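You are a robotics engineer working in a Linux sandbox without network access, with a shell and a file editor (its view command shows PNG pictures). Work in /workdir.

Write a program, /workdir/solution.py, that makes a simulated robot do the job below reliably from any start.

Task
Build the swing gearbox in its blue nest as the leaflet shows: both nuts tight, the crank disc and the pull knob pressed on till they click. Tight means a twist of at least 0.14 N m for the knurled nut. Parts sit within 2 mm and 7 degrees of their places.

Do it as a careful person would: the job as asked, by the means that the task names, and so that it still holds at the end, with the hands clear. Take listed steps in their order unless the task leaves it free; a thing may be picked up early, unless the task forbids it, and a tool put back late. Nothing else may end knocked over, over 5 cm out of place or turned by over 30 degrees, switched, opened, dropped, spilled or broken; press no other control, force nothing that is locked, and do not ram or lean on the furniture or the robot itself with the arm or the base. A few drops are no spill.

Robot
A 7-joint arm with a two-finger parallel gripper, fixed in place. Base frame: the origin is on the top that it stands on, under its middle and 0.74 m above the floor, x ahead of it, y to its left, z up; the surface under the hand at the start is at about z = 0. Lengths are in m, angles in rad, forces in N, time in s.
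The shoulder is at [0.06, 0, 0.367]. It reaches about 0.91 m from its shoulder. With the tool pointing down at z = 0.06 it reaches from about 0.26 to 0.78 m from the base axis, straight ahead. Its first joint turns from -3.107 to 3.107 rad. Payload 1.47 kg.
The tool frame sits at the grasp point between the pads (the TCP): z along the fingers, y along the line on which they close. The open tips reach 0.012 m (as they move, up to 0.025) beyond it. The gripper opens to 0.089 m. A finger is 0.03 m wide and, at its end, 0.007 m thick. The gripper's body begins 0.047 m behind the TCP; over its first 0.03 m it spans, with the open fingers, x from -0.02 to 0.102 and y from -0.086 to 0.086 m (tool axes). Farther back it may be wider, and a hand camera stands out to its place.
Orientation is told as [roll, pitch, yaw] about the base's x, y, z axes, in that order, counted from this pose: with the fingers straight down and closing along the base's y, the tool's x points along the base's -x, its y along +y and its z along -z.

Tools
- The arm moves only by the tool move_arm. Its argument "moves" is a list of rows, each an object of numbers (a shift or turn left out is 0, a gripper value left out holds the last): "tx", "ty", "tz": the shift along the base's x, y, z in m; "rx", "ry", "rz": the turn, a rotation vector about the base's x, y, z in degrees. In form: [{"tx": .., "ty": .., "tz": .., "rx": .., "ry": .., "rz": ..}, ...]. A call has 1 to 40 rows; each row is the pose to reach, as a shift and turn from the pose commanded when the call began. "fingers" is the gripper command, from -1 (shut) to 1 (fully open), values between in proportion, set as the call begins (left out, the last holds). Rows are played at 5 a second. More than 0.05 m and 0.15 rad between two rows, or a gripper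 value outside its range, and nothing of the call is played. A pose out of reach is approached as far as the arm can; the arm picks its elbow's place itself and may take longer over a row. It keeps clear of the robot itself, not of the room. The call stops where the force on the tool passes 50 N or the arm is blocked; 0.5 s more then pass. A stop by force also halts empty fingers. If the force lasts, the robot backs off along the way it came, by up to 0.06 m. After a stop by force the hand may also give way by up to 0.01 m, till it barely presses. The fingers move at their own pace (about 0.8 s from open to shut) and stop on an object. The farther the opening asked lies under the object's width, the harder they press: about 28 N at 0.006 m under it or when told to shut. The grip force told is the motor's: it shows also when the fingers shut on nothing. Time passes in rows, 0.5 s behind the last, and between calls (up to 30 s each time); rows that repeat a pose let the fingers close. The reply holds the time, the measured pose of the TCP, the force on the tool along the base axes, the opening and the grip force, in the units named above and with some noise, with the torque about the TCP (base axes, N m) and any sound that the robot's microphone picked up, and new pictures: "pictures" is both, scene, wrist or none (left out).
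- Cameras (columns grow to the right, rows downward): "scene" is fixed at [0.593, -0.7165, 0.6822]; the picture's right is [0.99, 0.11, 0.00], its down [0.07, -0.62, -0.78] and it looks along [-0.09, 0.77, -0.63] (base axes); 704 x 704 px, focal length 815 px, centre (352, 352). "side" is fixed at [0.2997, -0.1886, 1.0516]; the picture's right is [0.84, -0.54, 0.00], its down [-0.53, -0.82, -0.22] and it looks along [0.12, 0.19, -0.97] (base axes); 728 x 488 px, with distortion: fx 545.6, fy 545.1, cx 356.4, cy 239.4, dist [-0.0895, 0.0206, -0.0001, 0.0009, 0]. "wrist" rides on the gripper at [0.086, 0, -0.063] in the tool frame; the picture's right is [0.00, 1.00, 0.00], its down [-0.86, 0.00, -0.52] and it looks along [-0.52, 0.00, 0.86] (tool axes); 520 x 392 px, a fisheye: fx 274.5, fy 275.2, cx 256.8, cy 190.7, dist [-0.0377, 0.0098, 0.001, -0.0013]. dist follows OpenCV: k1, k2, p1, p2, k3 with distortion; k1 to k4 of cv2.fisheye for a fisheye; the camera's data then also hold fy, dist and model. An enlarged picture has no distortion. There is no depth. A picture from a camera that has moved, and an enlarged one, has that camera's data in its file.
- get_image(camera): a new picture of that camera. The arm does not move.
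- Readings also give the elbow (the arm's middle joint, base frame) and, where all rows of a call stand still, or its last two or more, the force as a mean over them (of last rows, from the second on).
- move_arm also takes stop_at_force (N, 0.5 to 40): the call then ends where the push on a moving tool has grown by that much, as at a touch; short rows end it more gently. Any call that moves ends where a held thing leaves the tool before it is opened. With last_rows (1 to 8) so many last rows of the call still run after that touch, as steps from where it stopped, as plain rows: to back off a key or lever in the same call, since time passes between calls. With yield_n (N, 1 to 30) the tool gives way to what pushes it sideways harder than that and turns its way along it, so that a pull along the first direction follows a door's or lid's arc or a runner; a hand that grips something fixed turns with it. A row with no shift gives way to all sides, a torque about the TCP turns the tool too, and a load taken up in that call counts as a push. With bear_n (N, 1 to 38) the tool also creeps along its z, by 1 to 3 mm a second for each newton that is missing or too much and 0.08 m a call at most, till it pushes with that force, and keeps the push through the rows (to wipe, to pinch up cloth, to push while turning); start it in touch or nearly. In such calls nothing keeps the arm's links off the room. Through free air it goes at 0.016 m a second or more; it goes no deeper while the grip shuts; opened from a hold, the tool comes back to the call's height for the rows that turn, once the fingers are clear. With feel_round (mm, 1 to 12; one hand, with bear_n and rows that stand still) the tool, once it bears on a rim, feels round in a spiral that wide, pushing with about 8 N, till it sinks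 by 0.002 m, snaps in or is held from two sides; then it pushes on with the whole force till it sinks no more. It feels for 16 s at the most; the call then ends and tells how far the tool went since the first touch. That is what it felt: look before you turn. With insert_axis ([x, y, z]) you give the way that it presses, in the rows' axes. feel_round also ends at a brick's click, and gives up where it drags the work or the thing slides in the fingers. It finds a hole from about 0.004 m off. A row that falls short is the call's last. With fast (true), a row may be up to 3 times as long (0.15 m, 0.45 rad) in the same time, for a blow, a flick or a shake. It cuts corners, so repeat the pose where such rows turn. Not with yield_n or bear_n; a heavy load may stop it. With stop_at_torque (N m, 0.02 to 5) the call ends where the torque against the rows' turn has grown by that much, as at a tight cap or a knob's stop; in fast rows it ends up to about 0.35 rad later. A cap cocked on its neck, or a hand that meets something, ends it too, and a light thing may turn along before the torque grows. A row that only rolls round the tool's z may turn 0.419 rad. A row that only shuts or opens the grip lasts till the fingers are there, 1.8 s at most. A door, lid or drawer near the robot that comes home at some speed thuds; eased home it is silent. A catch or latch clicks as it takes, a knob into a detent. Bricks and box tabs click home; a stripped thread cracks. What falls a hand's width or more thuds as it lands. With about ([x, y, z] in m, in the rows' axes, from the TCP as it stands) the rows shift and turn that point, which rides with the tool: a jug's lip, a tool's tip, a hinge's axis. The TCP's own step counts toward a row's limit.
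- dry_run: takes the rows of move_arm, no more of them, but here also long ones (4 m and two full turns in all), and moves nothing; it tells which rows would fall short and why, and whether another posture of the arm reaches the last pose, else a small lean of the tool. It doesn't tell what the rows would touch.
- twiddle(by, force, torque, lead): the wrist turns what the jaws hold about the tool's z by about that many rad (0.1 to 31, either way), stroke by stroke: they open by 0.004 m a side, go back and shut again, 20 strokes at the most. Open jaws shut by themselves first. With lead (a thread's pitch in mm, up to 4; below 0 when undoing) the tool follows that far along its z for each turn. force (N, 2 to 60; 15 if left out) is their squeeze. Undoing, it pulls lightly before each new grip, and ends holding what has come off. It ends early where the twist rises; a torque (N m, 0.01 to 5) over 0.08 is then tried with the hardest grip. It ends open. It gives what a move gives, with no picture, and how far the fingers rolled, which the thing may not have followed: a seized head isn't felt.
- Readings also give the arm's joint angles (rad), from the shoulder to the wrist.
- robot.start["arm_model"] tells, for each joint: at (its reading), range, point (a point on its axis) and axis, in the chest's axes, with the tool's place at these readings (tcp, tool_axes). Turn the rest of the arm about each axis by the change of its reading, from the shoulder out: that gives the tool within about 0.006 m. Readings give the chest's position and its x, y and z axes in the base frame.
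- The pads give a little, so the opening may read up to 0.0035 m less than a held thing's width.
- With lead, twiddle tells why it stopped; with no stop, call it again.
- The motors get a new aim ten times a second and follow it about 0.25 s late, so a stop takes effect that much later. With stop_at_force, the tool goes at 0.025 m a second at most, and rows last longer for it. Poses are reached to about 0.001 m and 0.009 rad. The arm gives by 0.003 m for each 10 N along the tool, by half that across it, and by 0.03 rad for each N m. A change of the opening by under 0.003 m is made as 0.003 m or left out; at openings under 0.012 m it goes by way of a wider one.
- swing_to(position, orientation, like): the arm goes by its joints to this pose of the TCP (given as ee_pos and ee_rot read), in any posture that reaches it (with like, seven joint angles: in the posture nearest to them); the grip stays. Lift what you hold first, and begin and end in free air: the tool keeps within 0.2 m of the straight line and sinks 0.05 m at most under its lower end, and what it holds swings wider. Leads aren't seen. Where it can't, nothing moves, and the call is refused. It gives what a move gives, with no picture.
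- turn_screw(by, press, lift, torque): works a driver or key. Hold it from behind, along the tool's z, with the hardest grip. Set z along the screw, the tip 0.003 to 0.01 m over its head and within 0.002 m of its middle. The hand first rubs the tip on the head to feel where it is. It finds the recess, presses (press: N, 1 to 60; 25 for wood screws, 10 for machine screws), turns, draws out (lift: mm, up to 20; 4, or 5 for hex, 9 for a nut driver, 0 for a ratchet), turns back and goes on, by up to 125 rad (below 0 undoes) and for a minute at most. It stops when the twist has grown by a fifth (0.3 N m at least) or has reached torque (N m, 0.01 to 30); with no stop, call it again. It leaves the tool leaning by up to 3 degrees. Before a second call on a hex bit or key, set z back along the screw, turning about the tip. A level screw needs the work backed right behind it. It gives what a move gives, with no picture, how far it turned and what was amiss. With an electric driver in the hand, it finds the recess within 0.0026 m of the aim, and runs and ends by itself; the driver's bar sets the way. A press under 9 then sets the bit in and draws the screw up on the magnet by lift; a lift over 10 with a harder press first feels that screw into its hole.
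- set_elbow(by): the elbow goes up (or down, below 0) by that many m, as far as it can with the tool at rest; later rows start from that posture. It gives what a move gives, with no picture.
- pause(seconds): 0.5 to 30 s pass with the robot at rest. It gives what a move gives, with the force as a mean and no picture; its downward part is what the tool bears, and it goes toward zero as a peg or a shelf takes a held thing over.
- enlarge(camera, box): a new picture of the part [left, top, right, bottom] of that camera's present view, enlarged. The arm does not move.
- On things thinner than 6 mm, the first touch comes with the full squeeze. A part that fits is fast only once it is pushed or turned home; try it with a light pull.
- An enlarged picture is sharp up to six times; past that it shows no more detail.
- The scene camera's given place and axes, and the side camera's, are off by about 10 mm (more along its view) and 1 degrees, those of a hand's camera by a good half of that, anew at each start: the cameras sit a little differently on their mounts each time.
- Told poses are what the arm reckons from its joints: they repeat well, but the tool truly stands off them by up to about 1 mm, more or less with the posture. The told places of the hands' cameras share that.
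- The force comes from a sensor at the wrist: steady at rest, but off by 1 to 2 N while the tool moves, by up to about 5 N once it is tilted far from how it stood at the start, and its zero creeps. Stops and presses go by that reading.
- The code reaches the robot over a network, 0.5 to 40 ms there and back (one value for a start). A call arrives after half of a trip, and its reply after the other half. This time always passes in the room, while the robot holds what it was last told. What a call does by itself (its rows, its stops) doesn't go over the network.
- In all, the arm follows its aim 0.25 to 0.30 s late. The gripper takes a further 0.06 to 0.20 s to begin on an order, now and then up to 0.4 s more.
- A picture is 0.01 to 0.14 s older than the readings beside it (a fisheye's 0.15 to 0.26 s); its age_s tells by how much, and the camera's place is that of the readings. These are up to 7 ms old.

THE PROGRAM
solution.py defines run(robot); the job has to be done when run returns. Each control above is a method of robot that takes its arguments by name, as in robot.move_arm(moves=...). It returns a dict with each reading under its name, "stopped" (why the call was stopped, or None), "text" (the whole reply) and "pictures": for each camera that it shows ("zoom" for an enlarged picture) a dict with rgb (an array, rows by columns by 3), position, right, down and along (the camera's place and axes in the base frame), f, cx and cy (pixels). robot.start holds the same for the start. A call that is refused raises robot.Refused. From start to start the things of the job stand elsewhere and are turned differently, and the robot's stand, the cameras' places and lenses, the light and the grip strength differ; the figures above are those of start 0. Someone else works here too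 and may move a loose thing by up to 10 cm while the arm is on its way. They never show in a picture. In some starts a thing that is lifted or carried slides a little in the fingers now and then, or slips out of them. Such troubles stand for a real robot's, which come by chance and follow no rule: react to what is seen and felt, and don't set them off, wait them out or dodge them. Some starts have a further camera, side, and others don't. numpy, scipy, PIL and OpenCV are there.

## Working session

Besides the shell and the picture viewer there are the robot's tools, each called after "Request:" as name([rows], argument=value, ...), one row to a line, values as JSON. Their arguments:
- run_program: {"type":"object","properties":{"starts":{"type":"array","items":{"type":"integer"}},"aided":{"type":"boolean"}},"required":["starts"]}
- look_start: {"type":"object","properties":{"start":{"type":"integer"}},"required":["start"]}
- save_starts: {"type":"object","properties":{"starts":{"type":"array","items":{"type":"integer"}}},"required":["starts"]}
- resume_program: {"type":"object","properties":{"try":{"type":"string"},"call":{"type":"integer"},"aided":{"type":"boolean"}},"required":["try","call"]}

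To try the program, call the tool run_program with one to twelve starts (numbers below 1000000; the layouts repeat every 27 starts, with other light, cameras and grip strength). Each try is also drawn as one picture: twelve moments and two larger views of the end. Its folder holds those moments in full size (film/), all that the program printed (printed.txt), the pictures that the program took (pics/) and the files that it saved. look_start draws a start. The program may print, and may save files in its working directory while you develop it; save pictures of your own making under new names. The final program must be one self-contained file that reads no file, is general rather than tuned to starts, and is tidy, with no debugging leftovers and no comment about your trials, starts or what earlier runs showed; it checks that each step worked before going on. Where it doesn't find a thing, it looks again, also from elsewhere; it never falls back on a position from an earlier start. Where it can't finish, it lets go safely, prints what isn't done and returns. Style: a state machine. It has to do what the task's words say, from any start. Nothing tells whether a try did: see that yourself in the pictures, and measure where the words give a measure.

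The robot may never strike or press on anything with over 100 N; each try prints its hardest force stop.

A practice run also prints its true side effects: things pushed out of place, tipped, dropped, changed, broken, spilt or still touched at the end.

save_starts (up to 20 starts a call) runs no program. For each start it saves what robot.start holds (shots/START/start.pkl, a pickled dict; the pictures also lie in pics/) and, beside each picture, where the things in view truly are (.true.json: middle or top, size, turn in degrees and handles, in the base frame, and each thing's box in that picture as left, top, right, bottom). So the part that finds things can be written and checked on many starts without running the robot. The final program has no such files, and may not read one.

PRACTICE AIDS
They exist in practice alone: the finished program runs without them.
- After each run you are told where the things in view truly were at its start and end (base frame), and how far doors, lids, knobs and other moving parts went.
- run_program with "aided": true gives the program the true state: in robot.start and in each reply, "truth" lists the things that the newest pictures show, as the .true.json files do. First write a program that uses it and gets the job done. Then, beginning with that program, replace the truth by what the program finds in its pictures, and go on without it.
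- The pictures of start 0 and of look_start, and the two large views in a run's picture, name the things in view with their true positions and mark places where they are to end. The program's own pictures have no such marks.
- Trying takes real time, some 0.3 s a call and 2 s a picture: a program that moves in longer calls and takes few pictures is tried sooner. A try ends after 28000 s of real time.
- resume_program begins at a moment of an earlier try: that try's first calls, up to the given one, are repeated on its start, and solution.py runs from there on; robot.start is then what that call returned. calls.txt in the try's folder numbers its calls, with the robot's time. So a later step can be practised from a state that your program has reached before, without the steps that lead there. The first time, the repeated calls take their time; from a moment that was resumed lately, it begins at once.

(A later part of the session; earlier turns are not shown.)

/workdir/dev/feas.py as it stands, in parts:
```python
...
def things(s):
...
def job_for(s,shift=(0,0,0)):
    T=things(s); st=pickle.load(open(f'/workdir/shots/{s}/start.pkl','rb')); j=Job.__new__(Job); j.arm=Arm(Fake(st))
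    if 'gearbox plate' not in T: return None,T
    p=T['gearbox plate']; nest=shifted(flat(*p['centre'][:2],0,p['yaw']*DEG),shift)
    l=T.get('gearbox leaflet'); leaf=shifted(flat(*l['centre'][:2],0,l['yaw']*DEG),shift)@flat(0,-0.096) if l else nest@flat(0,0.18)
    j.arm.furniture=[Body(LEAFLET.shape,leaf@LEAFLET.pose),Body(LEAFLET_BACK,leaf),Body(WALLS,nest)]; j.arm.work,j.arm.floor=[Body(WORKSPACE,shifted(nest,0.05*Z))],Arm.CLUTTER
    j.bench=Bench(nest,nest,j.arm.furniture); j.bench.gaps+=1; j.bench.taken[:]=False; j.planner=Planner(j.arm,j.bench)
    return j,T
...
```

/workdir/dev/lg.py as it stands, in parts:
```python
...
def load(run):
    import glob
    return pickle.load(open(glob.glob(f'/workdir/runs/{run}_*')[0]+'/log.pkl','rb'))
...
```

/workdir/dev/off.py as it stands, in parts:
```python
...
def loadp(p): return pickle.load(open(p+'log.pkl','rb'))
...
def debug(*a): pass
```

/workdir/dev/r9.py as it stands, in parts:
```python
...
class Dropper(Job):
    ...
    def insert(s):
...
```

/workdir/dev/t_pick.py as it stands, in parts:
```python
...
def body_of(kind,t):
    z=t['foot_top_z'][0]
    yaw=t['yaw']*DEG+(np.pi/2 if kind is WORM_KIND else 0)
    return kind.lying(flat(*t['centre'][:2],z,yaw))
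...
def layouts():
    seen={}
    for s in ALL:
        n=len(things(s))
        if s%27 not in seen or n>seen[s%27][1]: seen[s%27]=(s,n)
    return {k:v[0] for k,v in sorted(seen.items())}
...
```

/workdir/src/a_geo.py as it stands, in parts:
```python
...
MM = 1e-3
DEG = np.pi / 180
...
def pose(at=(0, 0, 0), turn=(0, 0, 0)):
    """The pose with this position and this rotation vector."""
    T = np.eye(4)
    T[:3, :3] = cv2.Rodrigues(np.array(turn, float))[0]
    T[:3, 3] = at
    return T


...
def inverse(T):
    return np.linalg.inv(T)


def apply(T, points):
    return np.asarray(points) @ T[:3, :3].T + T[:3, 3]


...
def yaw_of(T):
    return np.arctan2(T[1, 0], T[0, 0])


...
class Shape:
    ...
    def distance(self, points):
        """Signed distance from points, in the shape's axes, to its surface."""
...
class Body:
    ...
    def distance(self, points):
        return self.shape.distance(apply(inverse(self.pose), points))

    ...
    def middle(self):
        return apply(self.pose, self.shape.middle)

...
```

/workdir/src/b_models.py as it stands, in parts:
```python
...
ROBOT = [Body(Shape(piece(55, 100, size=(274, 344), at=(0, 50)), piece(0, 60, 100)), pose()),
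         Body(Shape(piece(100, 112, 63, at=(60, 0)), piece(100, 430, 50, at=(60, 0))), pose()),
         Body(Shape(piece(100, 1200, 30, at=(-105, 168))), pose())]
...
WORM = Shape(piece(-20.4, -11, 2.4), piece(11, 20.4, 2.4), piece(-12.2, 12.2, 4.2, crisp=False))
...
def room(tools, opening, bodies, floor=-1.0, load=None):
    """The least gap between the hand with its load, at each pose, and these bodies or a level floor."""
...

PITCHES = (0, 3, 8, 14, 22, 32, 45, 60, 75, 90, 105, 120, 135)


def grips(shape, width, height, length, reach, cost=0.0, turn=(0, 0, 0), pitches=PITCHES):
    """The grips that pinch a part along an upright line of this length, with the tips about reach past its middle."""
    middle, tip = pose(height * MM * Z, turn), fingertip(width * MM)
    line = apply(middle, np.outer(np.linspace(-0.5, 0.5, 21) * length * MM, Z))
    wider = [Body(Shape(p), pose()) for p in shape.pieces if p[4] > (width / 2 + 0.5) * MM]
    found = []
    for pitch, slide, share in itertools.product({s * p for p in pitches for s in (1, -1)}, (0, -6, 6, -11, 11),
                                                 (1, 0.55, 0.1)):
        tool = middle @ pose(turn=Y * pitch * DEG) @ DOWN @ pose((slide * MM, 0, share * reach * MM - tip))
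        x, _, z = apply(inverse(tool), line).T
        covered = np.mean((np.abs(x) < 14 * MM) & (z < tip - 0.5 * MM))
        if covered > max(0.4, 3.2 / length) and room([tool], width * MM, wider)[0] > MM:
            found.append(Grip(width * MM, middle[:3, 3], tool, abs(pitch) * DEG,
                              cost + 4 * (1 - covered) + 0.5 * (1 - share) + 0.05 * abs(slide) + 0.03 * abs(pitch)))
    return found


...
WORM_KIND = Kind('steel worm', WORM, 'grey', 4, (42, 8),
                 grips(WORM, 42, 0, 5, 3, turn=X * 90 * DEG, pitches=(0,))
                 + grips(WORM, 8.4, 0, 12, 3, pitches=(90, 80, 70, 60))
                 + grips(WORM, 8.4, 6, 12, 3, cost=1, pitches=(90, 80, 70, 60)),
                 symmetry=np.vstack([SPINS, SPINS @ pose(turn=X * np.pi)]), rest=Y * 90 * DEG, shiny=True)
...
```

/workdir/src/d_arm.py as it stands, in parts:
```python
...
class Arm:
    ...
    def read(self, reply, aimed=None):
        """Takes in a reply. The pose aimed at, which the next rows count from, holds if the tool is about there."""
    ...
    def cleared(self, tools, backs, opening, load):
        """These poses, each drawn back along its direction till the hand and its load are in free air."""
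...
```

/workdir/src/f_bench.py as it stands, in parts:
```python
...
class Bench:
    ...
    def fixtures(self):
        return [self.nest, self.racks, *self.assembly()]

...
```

View /workdir/view/s.png

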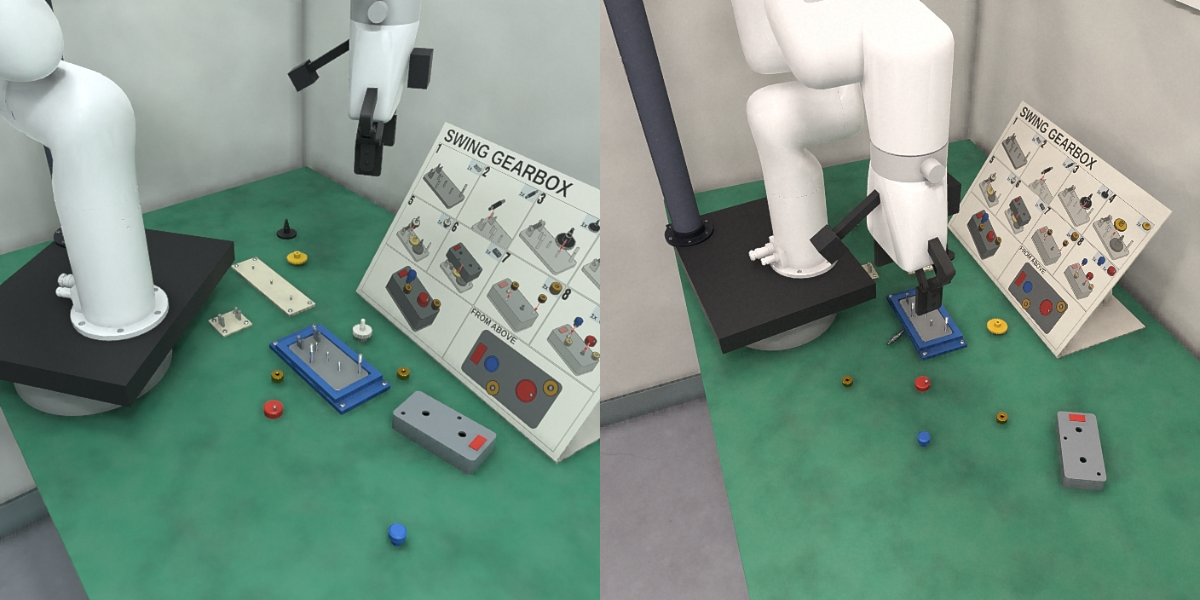

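```bash
cd /workdir && ls shots/24/pics; ./py - <<'E'
from dev.t_pick import *
for lay,s in layouts().items():
    T=things(s)
    print(lay,s,'missing',[n for n in NAMES if n not in T],[(n,T[n]['centre'][:2],int(ROBOT[0].distance(np.r_[T[n]['centre'][:2],0.08])/MM)) for n in NAMES if n in T and ROBOT[0].distance(np.r_[T[n]['centre'][:2],0.08])<0.08])
E
```

```text
000_scene.json
000_scene.png
000_scene.true.json
000_side.json
000_side.png
000_side.true.json
000_wrist.json
000_wrist.png
000_wrist.true.json
0 27 missing [] []
1 28 missing [] [('steel worm', [0.105, 0.277], 55), ('crank gear', [0.006, 0.28], 57)]
2 2 missing [] []
3 3 missing [] []
4 4 missing [] []
5 5 missing [] [('crank disc', [0.178, -0.114], 41)]
6 6 missing [] []
7 7 missing [] [('worm gear', [0.177, 0.165], 40)]
8 8 missing [] []
9 9 missing [] []
10 10 missing [] []
11 38 missing [] [('steel worm', [0.15, -0.177], 56)]
12 12 missing [] []
13 13 missing [] []
14 14 missing [] []
15 15 missing [] []
16 16 missing [] []
17 17 missing [] []
18 18 missing [] [('worm gear', [0.177, 0.208], 40)]
19 19 missing [] [('knurled nut2', [0.171, 0.21], 34)]
20 20 missing [] []
21 21 missing [] [('idler gear', [0.178, 0.163], 41)]
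22 22 missing [] []
23 23 missing [] []
24 24 missing [] [('steel worm', [-0.042, 0.252], 30)]
25 25 missing [] []
26 26 missing [] []
```

```bash
cd /workdir && python - <<'E'
import cv2,numpy as np,json
im=cv2.imread('shots/24/pics/000_side.png')
for c in ('side','scene','wrist'):
  for t in json.load(open(f'shots/24/pics/000_{c}.true.json'))['things']:
    if t['name']=='steel worm': print(c,t)
cv2.imwrite('view/s.png',cv2.resize(im,None,fx=1.5,fy=1.5))
E
./py - <<'E'
from dev.t_pick import *
print(things(13).keys())
E
```

```text
side {'name': 'steel worm', 'centre': [-0.042, 0.252, 0.004], 'size': [0.009, 0.042, 0.009], 'yaw': 56.0, 'tilt': 176, 'foot_top_z': [0.0, 0.009], 'box': [358, 105, 362, 122]}
scene {'name': 'steel worm', 'centre': [-0.042, 0.252, 0.004], 'size': [0.009, 0.042, 0.009], 'yaw': 56.0, 'tilt': 176, 'foot_top_z': [0.0, 0.009]}
wrist {'name': 'steel worm', 'centre': [-0.042, 0.252, 0.004], 'size': [0.009, 0.042, 0.009], 'yaw': 56.0, 'tilt': 176, 'foot_top_z': [0.0, 0.009]}
dict_keys(['crank gear', 'idler gear', 'worm gear', 'steel worm', 'gearbox cover', 'knurled nut', 'knurled nut2', 'crank disc', 'pull knob'])
```

View /workdir/view/s.png

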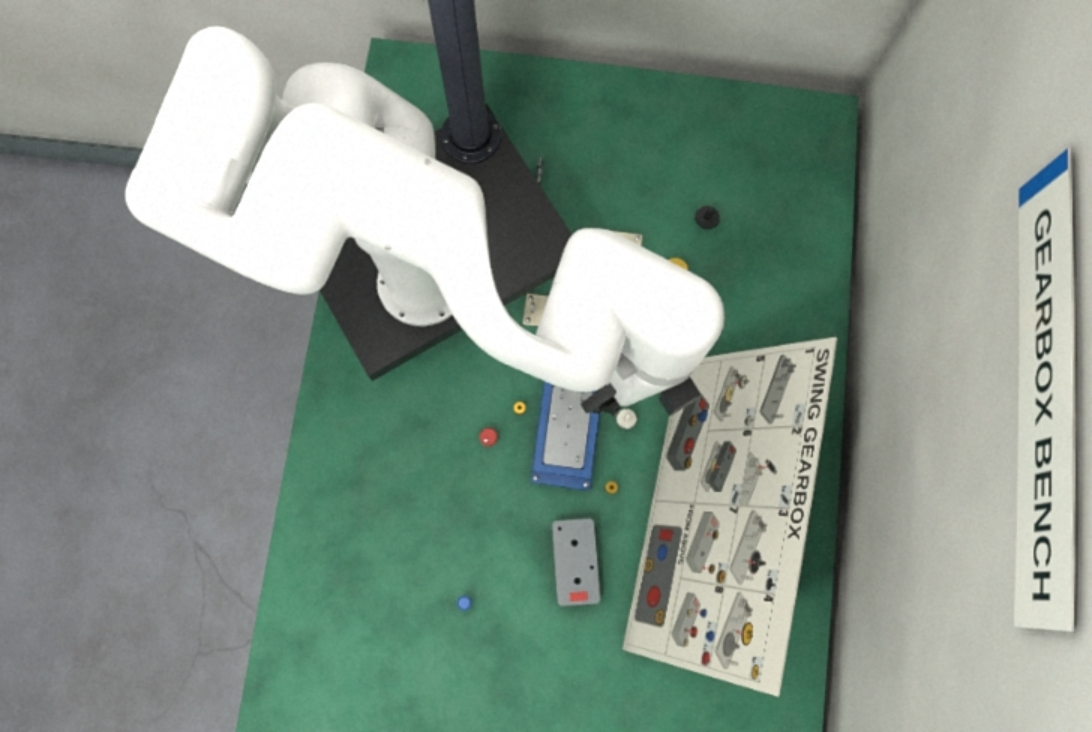

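```bash
cd /workdir && cat > /tmp/e.py <<'E'
import sys; sys.path.insert(0,'dev'); from sub import sub
sub('b_models.py',[("""                 grips(WORM, 42, 0, 5, 3, turn=X * 90 * DEG, pitches=(0,))
                 + grips(WORM, 8.4, 0, 12, 3, pitches=(90, 80, 70, 60))
                 + grips(WORM, 8.4, 6, 12, 3, cost=1, pitches=(90, 80, 70, 60)),""",
"""                 grips(WORM, 42, 0, 5, 3, turn=X * 90 * DEG, pitches=(0,), slides=CORNERS)
                 + grips(WORM, 8.4, 0, 10, 3, pitches=(90, 80, 70, 60, 50), slides=CORNERS)
                 + grips(WORM, 8.4, 6, 10, 3, cost=1, pitches=(90, 80, 70, 60, 50), slides=CORNERS),"""),
("""PITCHES = (0, 3, 8, 14, 22, 32, 45, 60, 75, 90, 105, 120, 135)
""","""PITCHES = (0, 3, 8, 14, 22, 32, 45, 60, 75, 90, 105, 120, 135)
SLIDES = (0, 6, 11)                             # how far from the middle of the pads a part is pinched
CORNERS = (*SLIDES, 12.8)


def either_way(values):
    return sorted({sign * value for value in values for sign in (1, -1)})
"""),
("turn=(0, 0, 0), pitches=PITCHES):","turn=(0, 0, 0), pitches=PITCHES, slides=SLIDES):"),
("""itertools.product({s * p for p in pitches for s in (1, -1)}, (0, -6, 6, -11, 11),
                                                 (1, 0.55, 0.1)):""","""itertools.product(either_way(pitches), either_way(slides), (1, 0.55, 0.1)):"""),
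])
E
python /tmp/e.py; cat >> dev/feas.py <<'E'
E
python - <<'E'
s=open('dev/feas.py').read()
s=s.replace("""    if 'gearbox plate' not in T: return None,T
""","""    if 'gearbox plate' not in T:
        f=[f for f in sorted(glob.glob('/workdir/runs/0[12]*_start*/cal.pkl')) if int(f.split('start')[1].split('/')[0])%27==s%27]
        if not f: return None,T
        pl=pickle.load(open(f[-1],'rb'))[2]; T['gearbox plate']=dict(centre=pl[:3,3],yaw=yaw_of(pl)/DEG)
""")
open('dev/feas.py','w').write(s)
E
./py -m dev.t_pick 1 1 3 7 8 9 11 13 15 24 & ./py -m dev.t_pick 9 13 14 15 16 17 18 19 20 21 22 23 24 25 26 > /tmp/b.txt; wait; cat /tmp/b.txt
```

```text
1 3/w42/p0/l30/b24
3 9/w8/p50/l32/b38
7 9/w8/p50/l24/b98
8 9/w42/p0/l0/b99
9 13/w8/p70/l20/b6
11 18/w8/p60/l30/b5
13 1/w42/p0/l0/b99
15 11/w8/p60/l30/b64
24 5/w42/p0/l40/b10
13 1/w42/p0/l0/b99 14/w11/p45/l44/b45/REGRIP 2/w12/p0/l0/b21 3/w9/p8/l8/b99 1/w58/p0/l0/b99 4/w16/p3/l3/b99 1/w16/p0/l0/b99 1/w19/p8/l8/b99 2/w25/p0/l0/b99
14 2/w42/p0/l0/b18 1/w11/p0/l9/b65 1/w12/p0/l0/b37 3/w9/p0/l0/b29 0/w58/p0/l0/b99 1/w16/p0/l0/b86 1/w16/p0/l0/b99 0/w19/p0/l0/b41 1/w25/p0/l0/b99
15 11/w8/p60/l30/b64 1/w11/p0/l0/b34 2/w12/p0/l0/b77 3/w9/p3/l3/b47 1/w58/p0/l0/b42 3/w16/p0/l0/b18 1/w16/p0/l0/b99 1/w19/p3/l3/b99 2/w25/p0/l0/b99
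16 2/w42/p0/l0/b14 1/w11/p0/l0/b42 1/w12/p0/l0/b28 3/w9/p0/l0/b62 0/w58/p0/l0/b99 1/w16/p0/l0/b38 1/w16/p0/l0/b62 0/w19/p0/l0/b99 1/w25/p0/l0/b99
17 2/w42/p0/l10/b12 5/w11/p22/l21/b99 1/w12/p0/l0/b36 3/w9/p0/l0/b99 1/w58/p0/l0/b92 1/w16/p0/l0/b82 1/w16/p0/l0/b99 0/w19/p0/l0/b28 1/w25/p0/l0/b55
18 2/w42/p0/l0/b99 1/w11/p0/l0/b65 2/w12/p0/l0/b78 4/w9/p8/l7/b20 2/w58/p3/l3/b99 2/w16/p0/l0/b99 1/w16/p0/l0/b77 2/w19/p8/l8/b33 1/w25/p0/l0/b99
19 0/w42/p0/l0/b49 3/w11/p8/l8/b99 14/w12/p32/l32/b19/REGRIP 3/w9/p0/l0/b33 0/w58/p0/l0/b59 1/w16/p0/l0/b85 12/w16/p14/l14/b10/REGRIP 0/w19/p0/l0/b99 2/w25/p0/l0/b54
20 0/w42/p0/l0/b99 1/w11/p0/l0/b73 7/w12/p22/l22/b99 4/w9/p14/l14/b99 0/w58/p0/l0/b40 1/w16/p0/l0/b99 1/w16/p0/l0/b28 0/w19/p0/l0/b99 1/w25/p0/l0/b22
21 3/w42/p0/l0/b91 1/w11/p0/l0/b51 5/w12/p8/l8/b17 3/w9/p0/l0/b59 0/w58/p0/l0/b99 1/w16/p0/l0/b48 1/w16/p0/l0/b27 0/w19/p0/l0/b99 1/w25/p0/l0/b36
22 1/w42/p0/l0/b33 1/w11/p0/l0/b72 1/w12/p0/l0/b39 3/w9/p0/l0/b99 0/w58/p0/l0/b63 1/w16/p0/l0/b99 1/w16/p0/l0/b99 0/w19/p0/l0/b99 1/w25/p0/l0/b99
23 1/w42/p0/l0/b17 1/w11/p0/l0/b41 3/w12/p3/l3/b13 3/w9/p0/l0/b89 1/w58/p0/l0/b99 1/w16/p0/l0/b99 1/w16/p0/l0/b99 0/w19/p0/l0/b99 1/w25/p0/l0/b39
24 5/w42/p0/l40/b10 1/w11/p0/l0/b99 1/w12/p0/l0/b76 3/w9/p0/l0/b27 1/w58/p0/l0/b45 1/w16/p0/l0/b34 1/w16/p0/l0/b50 0/w19/p0/l0/b99 1/w25/p0/l0/b34
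25 1/w42/p0/l0/b48 1/w11/p0/l0/b52 1/w12/p0/l0/b61 3/w9/p0/l0/b99 0/w58/p0/l0/b99 1/w16/p0/l0/b99 1/w16/p0/l0/b30 1/w19/p0/l0/b51 1/w25/p0/l0/b17
26 1/w42/p0/l0/b66 1/w11/p0/l0/b99 1/w12/p0/l0/b37 3/w9/p0/l0/b99 0/w58/p0/l0/b54 1/w16/p0/l0/b88 1/w16/p0/l0/b83 1/w19/p0/l0/b35 1/w25/p0/l0/b18
```

```bash
cd /workdir && cat > /tmp/w9.py <<'E'
from dev.t_pick import *
for s in map(int,sys.argv[1:]):
    j,T=job_for(s); part=body_of(WORM_KIND,T['steel worm']); print(s,part.middle,part.pose[:3,2],apply(inverse(j.bench.nest.pose),part.middle)/MM, inverse(j.bench.nest.pose)[:3,:3]@part.pose[:3,2])
    rows=[]
    for g in WORM_KIND.grips:
        goals=part.pose@WORM_KIND.symmetry@g.tool
        lean=np.arccos(np.clip(-goals[:,2,2],-1,1)); ok=(lean<52*DEG)&(room(goals,g.width,[],0.0)>0.7*MM)&(room(goals,g.width+0.009,[],0.0)>0.7*MM)
        if not ok.any(): continue
        goals=goals[ok]; lean=lean[ok]
        bef=j.arm.cleared(goals,-goals[:,:3,2],g.width+0.009,None)
        be=np.minimum(room(goals,g.width+0.009,j.arm.furniture+ROBOT),room(bef,g.width+0.009,j.arm.furniture+ROBOT))
        gap=room(goals,g.width+0.009,j.bench.fixtures())
        for i in range(len(goals)): rows.append((min(be[i]-0.004,gap[i]+0.004),'  w%d p%d c%.1f mid %d'%(g.width/MM,round(g.pitch/DEG),g.cost,g.middle[2]/MM)+' beside %.1f gap %.1f lean %d'%(be[i]/MM,gap[i]/MM,lean[i]/DEG)))
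    for r in list(dict.fromkeys(r[1] for r in sorted(rows,reverse=True)))[:10]: print(r)
E
./py /tmp/w9.py 38 9
```

```text
38 [ 0.15 -0.18  0.  ] [-0.94 -0.34  0.  ] [ 21.31 -66.9    4.15] [ 0.45 -0.89  0.  ]
  w8 p60 c5.5 mid 6 beside 10.1 gap 1.3 lean 30
  w8 p60 c5.5 mid 6 beside 9.1 gap 3.4 lean 30
  w8 p60 c5.5 mid 6 beside 10.1 gap 0.9 lean 30
  w8 p60 c4.5 mid 0 beside 7.1 gap -0.7 lean 30
  w8 p70 c6.1 mid 6 beside 6.6 gap 5.8 lean 20
  w8 p60 c4.5 mid 0 beside 5.2 gap 5.5 lean 30
  w8 p60 c4.5 mid 0 beside 5.2 gap -2.3 lean 30
  w8 p70 c5.4 mid 6 beside 4.8 gap 2.0 lean 20
  w8 p70 c5.1 mid 0 beside 4.5 gap 1.2 lean 20
  w8 p70 c6.3 mid 6 beside 4.2 gap 0.4 lean 20
9 [ 0.48 -0.09  0.  ] [-0.54 -0.84  0.  ] [-244.59  197.3     4.15] [ 0.83 -0.56  0.  ]
  w8 p70 c6.1 mid 6 beside 11.6 gap 100.9 lean 20
  w8 p60 c5.5 mid 6 beside 7.4 gap 99.2 lean 30
  w8 p70 c5.4 mid 6 beside 6.5 gap 98.0 lean 20
  w8 p70 c5.1 mid 0 beside 5.8 gap 97.5 lean 20
  w8 p70 c6.3 mid 6 beside 4.8 gap 97.1 lean 20
  w8 p90 c6.1 mid 6 beside 4.4 gap 97.6 lean 0
  w8 p90 c6.1 mid 6 beside 4.4 gap 101.8 lean 0
  w8 p90 c5.9 mid 6 beside 4.4 gap 96.7 lean 0
  w8 p90 c5.9 mid 6 beside 4.4 gap 101.0 lean 0
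  w8 p90 c5.4 mid 6 beside 3.4 gap 96.9 lean 0
```

```bash
cd /workdir && python - <<'E'
import glob,collections
S=collections.defaultdict(list)
for f in sorted(glob.glob('runs/01[579]_start*/debug.txt')+glob.glob('runs/018_start*/debug.txt')):
    k=None
    for l in open(f):
        w=l.split()
        if 'STEP' in w: k=' '.join(w[w.index('STEP')+1:])
        if 'check' in w and 'STATE' not in w and 'TROUBLE' not in w:
            try: S[k].append(float(w[w.index('check')+1]))
            except: pass
for k,v in S.items(): print(k,len(v),sorted(v)[:12],max(v))
E
grep -n "check " runs/022_start3/debug.txt runs/022_start23/debug.txt | cut -c1-150; cat src/c_vis.py | sed -n 1,200p
```

```text
steel worm 22 [0.57, 0.58, 0.61, 0.61, 0.62, 0.64, 0.64, 0.65, 0.65, 0.66, 0.67, 0.67] 0.77
black crank gear 16 [0.52, 0.58, 0.59, 0.61, 0.62, 0.62, 0.64, 0.65, 0.65, 0.65, 0.66, 0.67] 0.72
yellow idler gear 19 [0.43, 0.49, 0.5, 0.55, 0.57, 0.62, 0.64, 0.64, 0.64, 0.64, 0.65, 0.65] 0.73
white gear 15 [0.41, 0.48, 0.48, 0.5, 0.52, 0.56, 0.57, 0.58, 0.58, 0.59, 0.6, 0.62] 0.66
cover 15 [0.76, 0.78, 0.79, 0.79, 0.8, 0.8, 0.81, 0.82, 0.82, 0.82, 0.82, 0.83] 0.83
knurled nut 33 [0.87, 0.87, 0.87, 0.88, 0.88, 0.88, 0.88, 0.89, 0.89, 0.89, 0.89, 0.89] 0.94
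pull knob 28 [0.67, 0.68, 0.69, 0.7, 0.71, 0.73, 0.74, 0.76, 0.76, 0.77, 0.78, 0.78] 0.91
crank disc 28 [0.66, 0.69, 0.7, 0.7, 0.7, 0.72, 0.72, 0.73, 0.74, 0.74, 0.75, 0.75] 0.94
runs/022_start3/debug.txt:73:check 0.67 [ 0.6 -0.1 -0.9] 0.6 False
runs/022_start3/debug.txt:178:check 0.65 [ 0.5 -0.   0.5] 1.9 False
runs/022_start3/debug.txt:250:check 0.69 [-0.3  0.4  0.4] 1.3 False
runs/022_start3/debug.txt:287:check 0.19 [-0.1 -0.2 -0.2] 0.5 False
runs/022_start3/debug.txt:291:check 0.15 [-0.2 -0.1 -3.2] 0.9 False
runs/022_start3/debug.txt:295:check 0.33 [-0.8 -0.   1.4] 3.8 False
runs/022_start3/debug.txt:299:check 0.42 [-0.9 -0.2 -1.1] 2.8 False
runs/022_start3/debug.txt:337:check 0.82 [ 0.  -0.5  1.2] 1.6 False
runs/022_start3/debug.txt:341:check 0.58 [ 0.  -0.7  1.2] 2.0 False
runs/022_start23/debug.txt:48:check 0.71 [-0.8  0.5  1.2] 0.9 False
runs/022_start23/debug.txt:52:check 0.78 [-0.3  0.3 -0.1] 1.8 False
runs/022_start23/debug.txt:106:check 0.66 [ 0.1 -0.  -0.1] 0.0 False
runs/022_start23/debug.txt:189:check 0.67 [ 0.  -0.5 -0.2] 0.0 False
runs/022_start23/debug.txt:229:check 0.23 [0.3 0.  0.6] 1.2 False
runs/022_start23/debug.txt:233:check 0.3 [-0.1  0.6  1.3] 1.1 False
runs/022_start23/debug.txt:237:check 0.26 [-0.6 -0.3 -3.9] 0.2 False
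runs/022_start23/debug.txt:241:check 0.35 [-0.5  0.3 -0.7] 1.6 False


# ---------------------------------------------------------------- pictures

@dataclass
class Patch:
    """A patch of colour: its place (x along its length), size, pixels, and how much mat lies round it."""
    pose: np.ndarray
    length: float
    width: float
    area: np.ndarray
    on_mat: float


class View:
    """One picture, its camera, and its colours as they compare with the bench's mat."""

    def __init__(self, picture, mat=None):
        self.rgb = picture['rgb']
        self.size = np.array(self.rgb.shape[1::-1])
        self.told = self.eye = frame(picture['right'], picture['down'], picture['along'], picture['position'])
        self.focal = np.array([picture['f'], picture.get('fy', picture['f'])])
        self.centre = np.array([picture['cx'], picture['cy']])
        self.fisheye, self.dist = picture.get('model') == 'fisheye', picture.get('dist', (0, 0))
        self.hand = []
        self.smooth = cv2.GaussianBlur(self.rgb.astype(np.float32), (0, 0), 0.9)
        red, green, blue = np.moveaxis(np.log(self.smooth + 6), -1, 0)
        tint = np.dstack([red - green, blue - green, green])
        greenish = (red - green < -0.3) & (blue < green) & (green > 3.4)
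        self.mat = np.median(tint[greenish], 0) if greenish.mean() > 0.02 or mat is None else mat
        self.tint = tint - self.mat

    def bend(self, r):
        """The distance from the picture's centre, over the focal length, for a ray of slope r."""
        r = np.arctan(r) if self.fisheye else r
        return r * (1 + self.dist[0] * r ** 2 + self.dist[1] * r ** 4)

    def pixels(self, points):
        """The pixels of points given in the camera's frame."""
        slope = points[..., :2] / np.maximum(points[..., 2:], 1e-4)
        r = np.linalg.norm(slope, axis=-1, keepdims=True) + 1e-12
        return self.centre + self.focal * slope * self.bend(r) / r

    def project(self, points):
        return self.pixels(apply(inverse(self.eye), points))

    def ground(self, pixels, height=0.0):
        """Where the rays of these pixels meet a level plane."""
        bent = (np.asarray(pixels, float) - self.centre) / self.focal
        radius = np.linalg.norm(bent, axis=-1, keepdims=True) + 1e-12
        slopes = np.tan(np.linspace(0, 1.4 if self.fisheye else 1.1, 400))
        slope = bent / radius * np.interp(radius, self.bend(slopes), slopes)
        rays = np.concatenate([slope, np.ones_like(radius)], -1) @ self.eye[:3, :3].T
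        return self.eye[:3, 3] + rays * (height - self.eye[2, 3]) / np.minimum(rays[..., 2:], -1e-3)

    def inside(self, pixels, border=2):
        return np.all((pixels > border) & (pixels < self.size - 1 - border), -1)

    def scale(self, point):
        """Pixels to the metre at a point."""
        return self.focal[0] / max(apply(inverse(self.eye), point)[2], 0.01)

    def hidden(self, points, bodies):
        hidden = np.zeros(len(points), bool)
        for body in bodies + self.hand:
            T = inverse(body.pose)
            slack = 0.8 * MM if any(body is hand for hand in self.hand) else -0.2 * MM
            hidden |= body.shape.hides(apply(T, points), apply(T, self.eye[:3, 3]), slack)
        return hidden

    def mask(self, colour):
        """The pixels of a named colour."""
        red, blue, light = np.moveaxis(self.tint, -1, 0)
        neutral = (red > 0.27) & (red < 0.85) & (blue > -0.12) & (blue < 0.42)
        if colour == 'mat':
            return (red < np.where(light < -0.7, 0.16, 0.27)) & (np.abs(blue - 0.3 * red) < 0.17)
        if colour == 'blue':
            return (blue > 0.45) & (red < 0.45)
        if colour == 'red':
            return (red > 0.95) & (blue > -0.3)
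        if colour == 'yellow':
            return blue < -0.35
        if colour == 'black':
            return (neutral & (light < -0.2)) | ((np.abs(red - 0.2) < 0.1) & (light < -0.7))
        if colour == 'cream':
            return (red > 0.2) & (red < 0.75) & (blue > -0.2) & (blue < 0.11)
        if colour == 'white':
            return neutral & (light > -0.2)
        return neutral

    def silhouette(self, mask):
        """The view with no other edges than those of a mask."""
        view = copy.copy(self)
        view.smooth = cv2.GaussianBlur(np.dstack([np.float32(mask) * 100] * 3), (0, 0), 1.5)
        return view

    def outline(self, body):
        """The pixels that a body covers."""
        mask = np.zeros(self.rgb.shape[:2], np.uint8)
        T, border = inverse(self.eye) @ body.pose, np.float32([(0, 0), (1, 0), (1, 1), (0, 1)] * self.size)
        for hull in body.shape.hulls:
            points = apply(T, hull)
            points = points[points[:, 2] > 0.01]
            if len(points) > 2:
                area, shown = cv2.intersectConvexConvex(cv2.convexHull(np.float32(self.pixels(points))), border)
                if area > 0:
                    cv2.fillConvexPoly(mask, np.int32(shown * 8), 1, shift=3)
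        return mask > 0

    def clear(self, bodies=()):
        """The pixels that neither the hand nor any of these bodies covers."""
        covered = np.zeros(self.rgb.shape[:2], np.uint8)
        for body in [*self.hand, *bodies]:
            covered |= self.outline(body)
        return cv2.dilate(covered, np.ones((7, 7))) == 0

    def sample(self, image, points):
        """An image's values at the pixels of some points; 0 outside the picture."""
        pixels = self.project(points)
        column, row = np.moveaxis(np.clip(np.rint(pixels), 0, self.size - 1).astype(int), -1, 0)
        return image[row, column] * self.inside(pixels, 0)

    def patches(self, mask, height, closing=1):
        """The connected patches of a mask, as they would lie on a level plane."""
        mask = cv2.morphologyEx(np.uint8(mask), cv2.MORPH_CLOSE, np.ones((2 * closing + 1,) * 2))
        mat = self.mask('mat')
        found = []
        for contour in cv2.findContours(mask, cv2.RETR_EXTERNAL, cv2.CHAIN_APPROX_NONE)[0]:
            if len(contour) < 8:
                continue
            border = np.float32(self.ground(contour[:, 0], height)[:, :2] / MM)
            (x, y), sides, angle = cv2.minAreaRect(border)
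            area = cv2.drawContours(np.zeros_like(mask), [contour], 0, 1, -1)
            ring = cv2.dilate(area, np.ones((11, 11))) > cv2.dilate(area, np.ones((5, 5)))
            found.append(Patch(flat(x * MM, y * MM, height, (angle + 90 * (sides[1] > sides[0])) * DEG),
                               max(sides) * MM, min(sides) * MM, area > 0, mat[ring].mean() if ring.any() else 0.0))
        return found

    def contrasts(self, pixels, normals, width, run):
        """Colour steps along each normal, averaged over a run of edge: their strengths and offsets."""
        offsets = np.arange(-width - 2, width + 3)
        across = pixels[:, None] + offsets[:, None] * normals[:, None]
        tangents = normals[:, None, ::-1] * [1, -1]
        profile = np.mean([cv2.remap(self.smooth, np.float32(across + s * run * tangents), None, cv2.INTER_LINEAR,
                                     borderMode=cv2.BORDER_REPLICATE) for s in np.linspace(-1, 1, 7)], 0)
        change = profile[:, 2:] - profile[:, :-2]
        step = np.sqrt((change ** 2).mean(2) + 4 * change.var(2))
        before, here, after = step[:, :-2], step[:, 1:-1], step[:, 2:]
        contrast = here / (profile[:, 2:-2].mean(2) + 40)
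        strength = ((here >= before) & (here > after)) * contrast ** 2 / (contrast ** 2 + 0.05 ** 2)
        shift = np.clip((after - before) / (2 * (2 * here - before - after) + 1e-6), -0.5, 0.5)
        return strength, offsets[2:-2] + shift


class Edges:
    """The visible edges of a body in a view, and how they move with the unknowns of a fit."""

    def __init__(self, view, body, blockers, places):
        eye = inverse(places[0])[:3, 3]
        points, tangents = body.shape.edges(eye)
        pixels = view.pixels(apply(places[0], points))
        keep = view.inside(pixels) & (apply(places[0], points)[:, 2] > 0.01)
        keep[keep] = ~view.hidden(apply(body.pose, points[keep]),
                                  [body] + [b for b in blockers if b.shape is not body.shape])
        points, tangents, self.pixels = points[keep], tangents[keep], pixels[keep]
        self.normals = unit(view.pixels(apply(places[0], points + 1e-4 * tangents)) - self.pixels)[:, ::-1] * [1, -1]
        self.motion = np.stack([((view.pixels(apply(T, points)) - self.pixels) * self.normals).sum(1)
                                for T in places[1:]], 1)
        self.view, self.scale = view, view.scale(body.middle)
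        self.noise = np.full(len(points), np.hypot(0.6, 0.12 * MM * self.scale))

    def measure(self, width):
        return self.view.contrasts(self.pixels, self.normals, width, max(1.5, 0.9 * MM * self.scale))


def fit(scene, spread, blockers=()):
    """Finds the unknowns x for which the edges of scene(x) lie on edges in the pictures.

    scene(x) lists (view, camera pose, body); spread is how far from 0 each unknown may well be.
    Gives x and the share of the edges that were found.
    """
    spread = np.asarray(spread, float)
    random, u, support = np.random.default_rng(0), np.zeros(len(spread)), 0.0
    for reach in (1.0, 0.2, 0.0):
        trials = [scene((u + d) * spread) for d in np.vstack([0 * u, 0.02 * np.eye(len(u))])]
        groups = [Edges(sights[0][0], sights[0][2], list(blockers), [inverse(eye) @ b.pose for _, eye, b in sights])
                  for sights in zip(*trials)]
        groups = [g for g in groups if len(g.pixels) > 5]
        if not groups:
            return u * spread, 0.0
        J = np.vstack([g.motion for g in groups]) / 0.02
        noise = np.concatenate([g.noise for g in groups])
        weight = np.concatenate([np.full(len(g.noise), min(1, 60 / len(g.noise))) for g in groups])
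        sway = reach * np.linalg.norm(J, axis=1)
        width = int(np.clip(2.5 * np.percentile(sway, 90) + 3 * noise.max(), 4, 90))
        strength, offset = map(np.vstack, zip(*[g.measure(width) for g in groups]))
        blur = np.maximum(noise, 0.12 * sway)
        starts = [0 * u]
        if reach:
            sigma = float(np.median(blur))
```

```bash
cd /workdir && sed -n 200,281p src/c_vis.py; cat dev/shots.py; cat dev/r9.py; ./py - <<'E'
from dev.cache import *
ims=[]
for s in (2,22,14,5,23,12):
    L=loadp(R(f'022_start{s}')); idx=[i for i,(n,k,r) in enumerate(L) if n=='enlarge'][-3:]; print(s,idx)
    ims.append(np.vstack([cv2.resize(L[i][2]['pictures']['zoom']['rgb'],(300,300)) for i in idx]))
cv2.imwrite('view/s.png',np.hstack(ims)[...,::-1])
E
```

```text
            sigma = float(np.median(blur))
            table = np.minimum(cv2.GaussianBlur(np.float32(strength), (2 * int(3 * sigma) + 1, 1), sigma) * 2.5 * sigma, 1)
            tries = reach * random.normal(size=(2000, len(u))) * random.uniform(0.3, 1.3, (2000, 1))
            some = slice(None, None, 1 + len(J) // 500)
            column = np.clip(np.rint(tries @ J[some].T).astype(int) + width, 0, 2 * width)
            merit = table[some][np.arange(column.shape[1]), column] @ weight[some]
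            starts += list(tries[np.argsort(-merit)[:4]])
        results = []
        for d in starts:
            for sigma in np.linspace(1.5 * blur, noise, 8):
                error = offset - (J @ d)[:, None]
                likely = strength ** 2 * np.exp(-0.5 * (error / sigma[:, None]) ** 2)
                total = likely.sum(1) + 1e-9
                w = weight * total / (total + 0.15) / sigma ** 2
                pull = J.T @ (w * (likely * error).sum(1) / total) - (u + d)
                d = d + np.linalg.solve(J.T @ (w[:, None] * J) + np.eye(len(u)), pull)
            found = (strength * np.exp(-0.5 * ((offset - (J @ d)[:, None]) / (1.5 * noise[:, None])) ** 2)).max(1)
            results.append((found @ weight - 0.25 * (u + d) @ (u + d), found @ weight / weight.sum(), d))
        _, support, d = max(results, key=lambda result: result[0])
        u = u + d
    return u * spread, support


def fit_body(body, views, shift, turn=(0, 0, 0), blockers=(), axes=np.eye(3)):
    """Fits a body's pose, free to shift along and to turn about the given axes by about so much.

    The pose is as the last view has it; the cameras of the others may be a little off against that.
    """
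    def moved(x):
        return Body(body.shape, shifted(turned(body.pose, axes @ x[3:6], body.middle), axes @ x[:3]))

    def scene(x):
        trial, drifts = moved(x), np.r_[x[6:], 0, 0, 0].reshape(-1, 3)
        return [(view, shifted(view.eye, drift), trial) for view, drift in zip(views, drifts)]

    x, support = fit(scene, np.r_[shift, turn, [0.4 * MM] * 3 * (len(views) - 1)], blockers)
    return moved(x), support


def by_mark(kind, body, views):
    """The body, turned about its axis so that its mark is where the views show it."""
    if not kind.mark:
        return body
    sign, points = kind.mark
    poses = body.pose @ kind.symmetry
    redness = [sum(view.sample(view.tint[..., 0], apply(T, np.array(points) * MM)).mean() for view in views)
               for T in poses]
    return Body(body.shape, poses[np.argmax(sign * np.array(redness))])


def find_nest(views):
    """The pose of the blue patch most like the nest, but for half a turn; or None."""
    found = []
    for view in views:
        for patch in view.patches(view.mask('blue'), 10 * MM):
            misfit = abs(np.log(patch.length / 0.175 + 1e-9)) + abs(np.log(patch.width / 0.09 + 1e-9))
            if misfit < 0.8 and patch.on_mat > 0.3 and np.linalg.norm((patch.pose[:3, 3] - SHOULDER)[:2]) < 0.85:
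                found.append((misfit - 0.3 * patch.on_mat, shifted(patch.pose, -10 * MM * Z)))
    return min(found, key=lambda item: item[0])[1] if found else None


def find_leaflet(views, nest):
    """The leaflet's pose, from the line where its paper meets the mat behind the nest; or None."""
    xs = np.linspace(-205, 205, 28)
    paper = [(x, 6, 6) for x in xs] + [(x, 6, 6) for x in (-205, -198, 198, 205) for _ in range(3)]
    mat = [(x, -8, 0) for x in xs] + [(x, 2, 0) for x in (-222, -215, 215, 222) for _ in range(3)]
    points, sign = np.array(paper + mat) * MM, np.repeat([1, -1], len(paper))
    images = [cv2.blur(np.float32(1 - 2 * view.mask('mat')) * view.clear(ROBOT), (3, 3)) for view in views]
    random, best, spread = np.random.default_rng(0), np.array([0, 0.17, 0]), np.array([0.2, 0.1, 0.22])
    for count in (5000, 1200, 500):
        x, y, yaw = (best + spread * random.uniform(-1, 1, (count, 3))).T[..., None]
        at = apply(nest, np.stack([x + np.cos(yaw) * points[:, 0] - np.sin(yaw) * points[:, 1],
                                   y + np.sin(yaw) * points[:, 0] + np.cos(yaw) * points[:, 1],
                                   0 * x + points[:, 2]], -1))
        seen = np.clip(sum(view.sample(image, at) for view, image in zip(views, images)), -1, 1)
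        merit = (seen * sign).mean(1)
        best, spread = np.c_[x, y, yaw][merit.argmax()], spread * [0.35, 0.15, 0.2]
    if merit.max() < 0.6:
        return None
    board = Body(LEAFLET.shape, nest @ flat(best[0], best[1], 0, best[2]) @ LEAFLET.pose)
    board, _ = fit_body(board, views, (4 * MM, 2 * MM, 0.1 * MM), (0, 0, 0.7 * DEG), ROBOT, nest[:3, :3])
    return board.pose @ inverse(LEAFLET.pose)
# usage: shots.py run call call ...   -> view/s.png
import sys,pickle,glob,cv2,numpy as np
p=glob.glob(f'/workdir/runs/{sys.argv[1]}')[0]
L=pickle.load(open(p+'/log.pkl','rb'))
P={i:next(iter(r['pictures'].values()))['rgb'] for i,(n,k,r) in enumerate(L) if r.get('pictures') and i}
ids=[]
for a in sys.argv[2:]:
    if '-' in a: lo,hi=map(int,a.split('-')); ids+=[i for i in P if lo<=i<=hi]
    else: ids.append(min(P,key=lambda i:abs(i-int(a))))
S=500 if len(ids)<=6 else 380; C=3 if len(ids)<=6 else 4
ims=[]
for i in ids:
    im=P[i][:,:,::-1]; k=S/max(im.shape[:2]); im=cv2.resize(im,None,fx=k,fy=k,interpolation=cv2.INTER_AREA); t=np.zeros((S,S,3),np.uint8); t[:im.shape[0],:im.shape[1]]=im[:S,:S]
    cv2.putText(t,str(i),(5,22),0,0.7,(0,0,255),2); ims.append(t)
C=min(C,len(ims))
while len(ims)%C: ims.append(0*ims[0])
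cv2.imwrite('/workdir/view/s.png',np.vstack([np.hstack(ims[i:i+C]) for i in range(0,len(ims),C)])); print(ids)
import warnings; warnings.simplefilter('ignore')
NAME = {WORM_KIND.name: 'steel worm', COVER_KIND.name: 'gearbox cover', CRANK_KIND.name: 'crank gear', IDLER_KIND.name: 'idler gear', WHITE_KIND.name: 'worm gear', NUT_KIND.name: 'knurled nut', KNOB_KIND.name: 'pull knob', DISC_KIND.name: 'crank disc'}
def truth_of(job):
    ts = [t for t in job.robot.truth if t['name'] == NAME[job.kind.name]]
    return [(np.round(apply(inverse(job.bench.plate), t['centre']) / MM).astype(int).tolist(), t['tilt']) for t in ts]
class Dropper(Job):
    def grasp(s):
        if s.dropped_once: debug('TRUTH', truth_of(s), np.round(apply(inverse(s.bench.plate), s.part.middle) / MM), round(s.kind.tilt(s.part.pose) / DEG))
        return super().grasp()
    def insert(s):
        arm = s.arm
        if not s.dropped_once and 9 - len(s.steps) in s.which:
            s.dropped_once = True
            d = np.r_[s.rnd.normal(size=2) * s.rnd.choice([0.002, 0.012, 0.02]), 0]
            arm.line(shifted(arm.aimed, d)); arm.stay(2, opening=min(0.089, s.grip.width + 0.012)); arm.stay(3, opening=s.grip.width - 0.008)
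            s.sight0 = s.eyes.close_up(apply(s.bench.plate, 0.02 * Z), 0.12)
            print('DROP', s.kind.name, np.round(d / MM)[:2], truth_of(s)); debug('DROP', s.kind.name, truth_of(s))
        return super().insert()
    def begin_step(s):
        s.dropped_once = False
        if 9 - len(s.steps) > max(s.which): s.steps = []
        return super().begin_step()
def run(robot):
    spy = Spy(robot); job = Dropper(spy); job.rnd = np.random.default_rng(int(abs(robot.start['ee_pos'][1]) * 1e4))
    job.which = WHICH[job.rnd.integers(len(WHICH))]
    try: job.run()
    except Exception: traceback.print_exc(); debug(traceback.format_exc())
    if job.steps:
        debug('EXTRA'); job.arm.open_to(0.03)
        for k in range(3):
            c = apply(job.bench.plate, 0.02 * Z)
            if job.eyes.try_to_see(c, 0.19, (5, 12), apply(SPINS[12 * k], X)): job.eyes.close_up(c, 0.08)
        print('END', job.kind.name, truth_of(job))
    spy.save(); pickle.dump((job.eyes.trim, job.bench.nest.pose, job.bench.plate, job.arm.furniture[1].pose), open('cal.pkl', 'wb'))
WHICH = [(0, 1, 2, 3, 4), (1, 2, 3, 4), (2, 3, 4), (3, 4), (4,)]
2 [255, 258, 261]
22 [332, 335, 338]
14 [202, 205, 208]
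5 [385, 388, 391]
23 [268, 271, 274]
12 [188, 191, 194]
```

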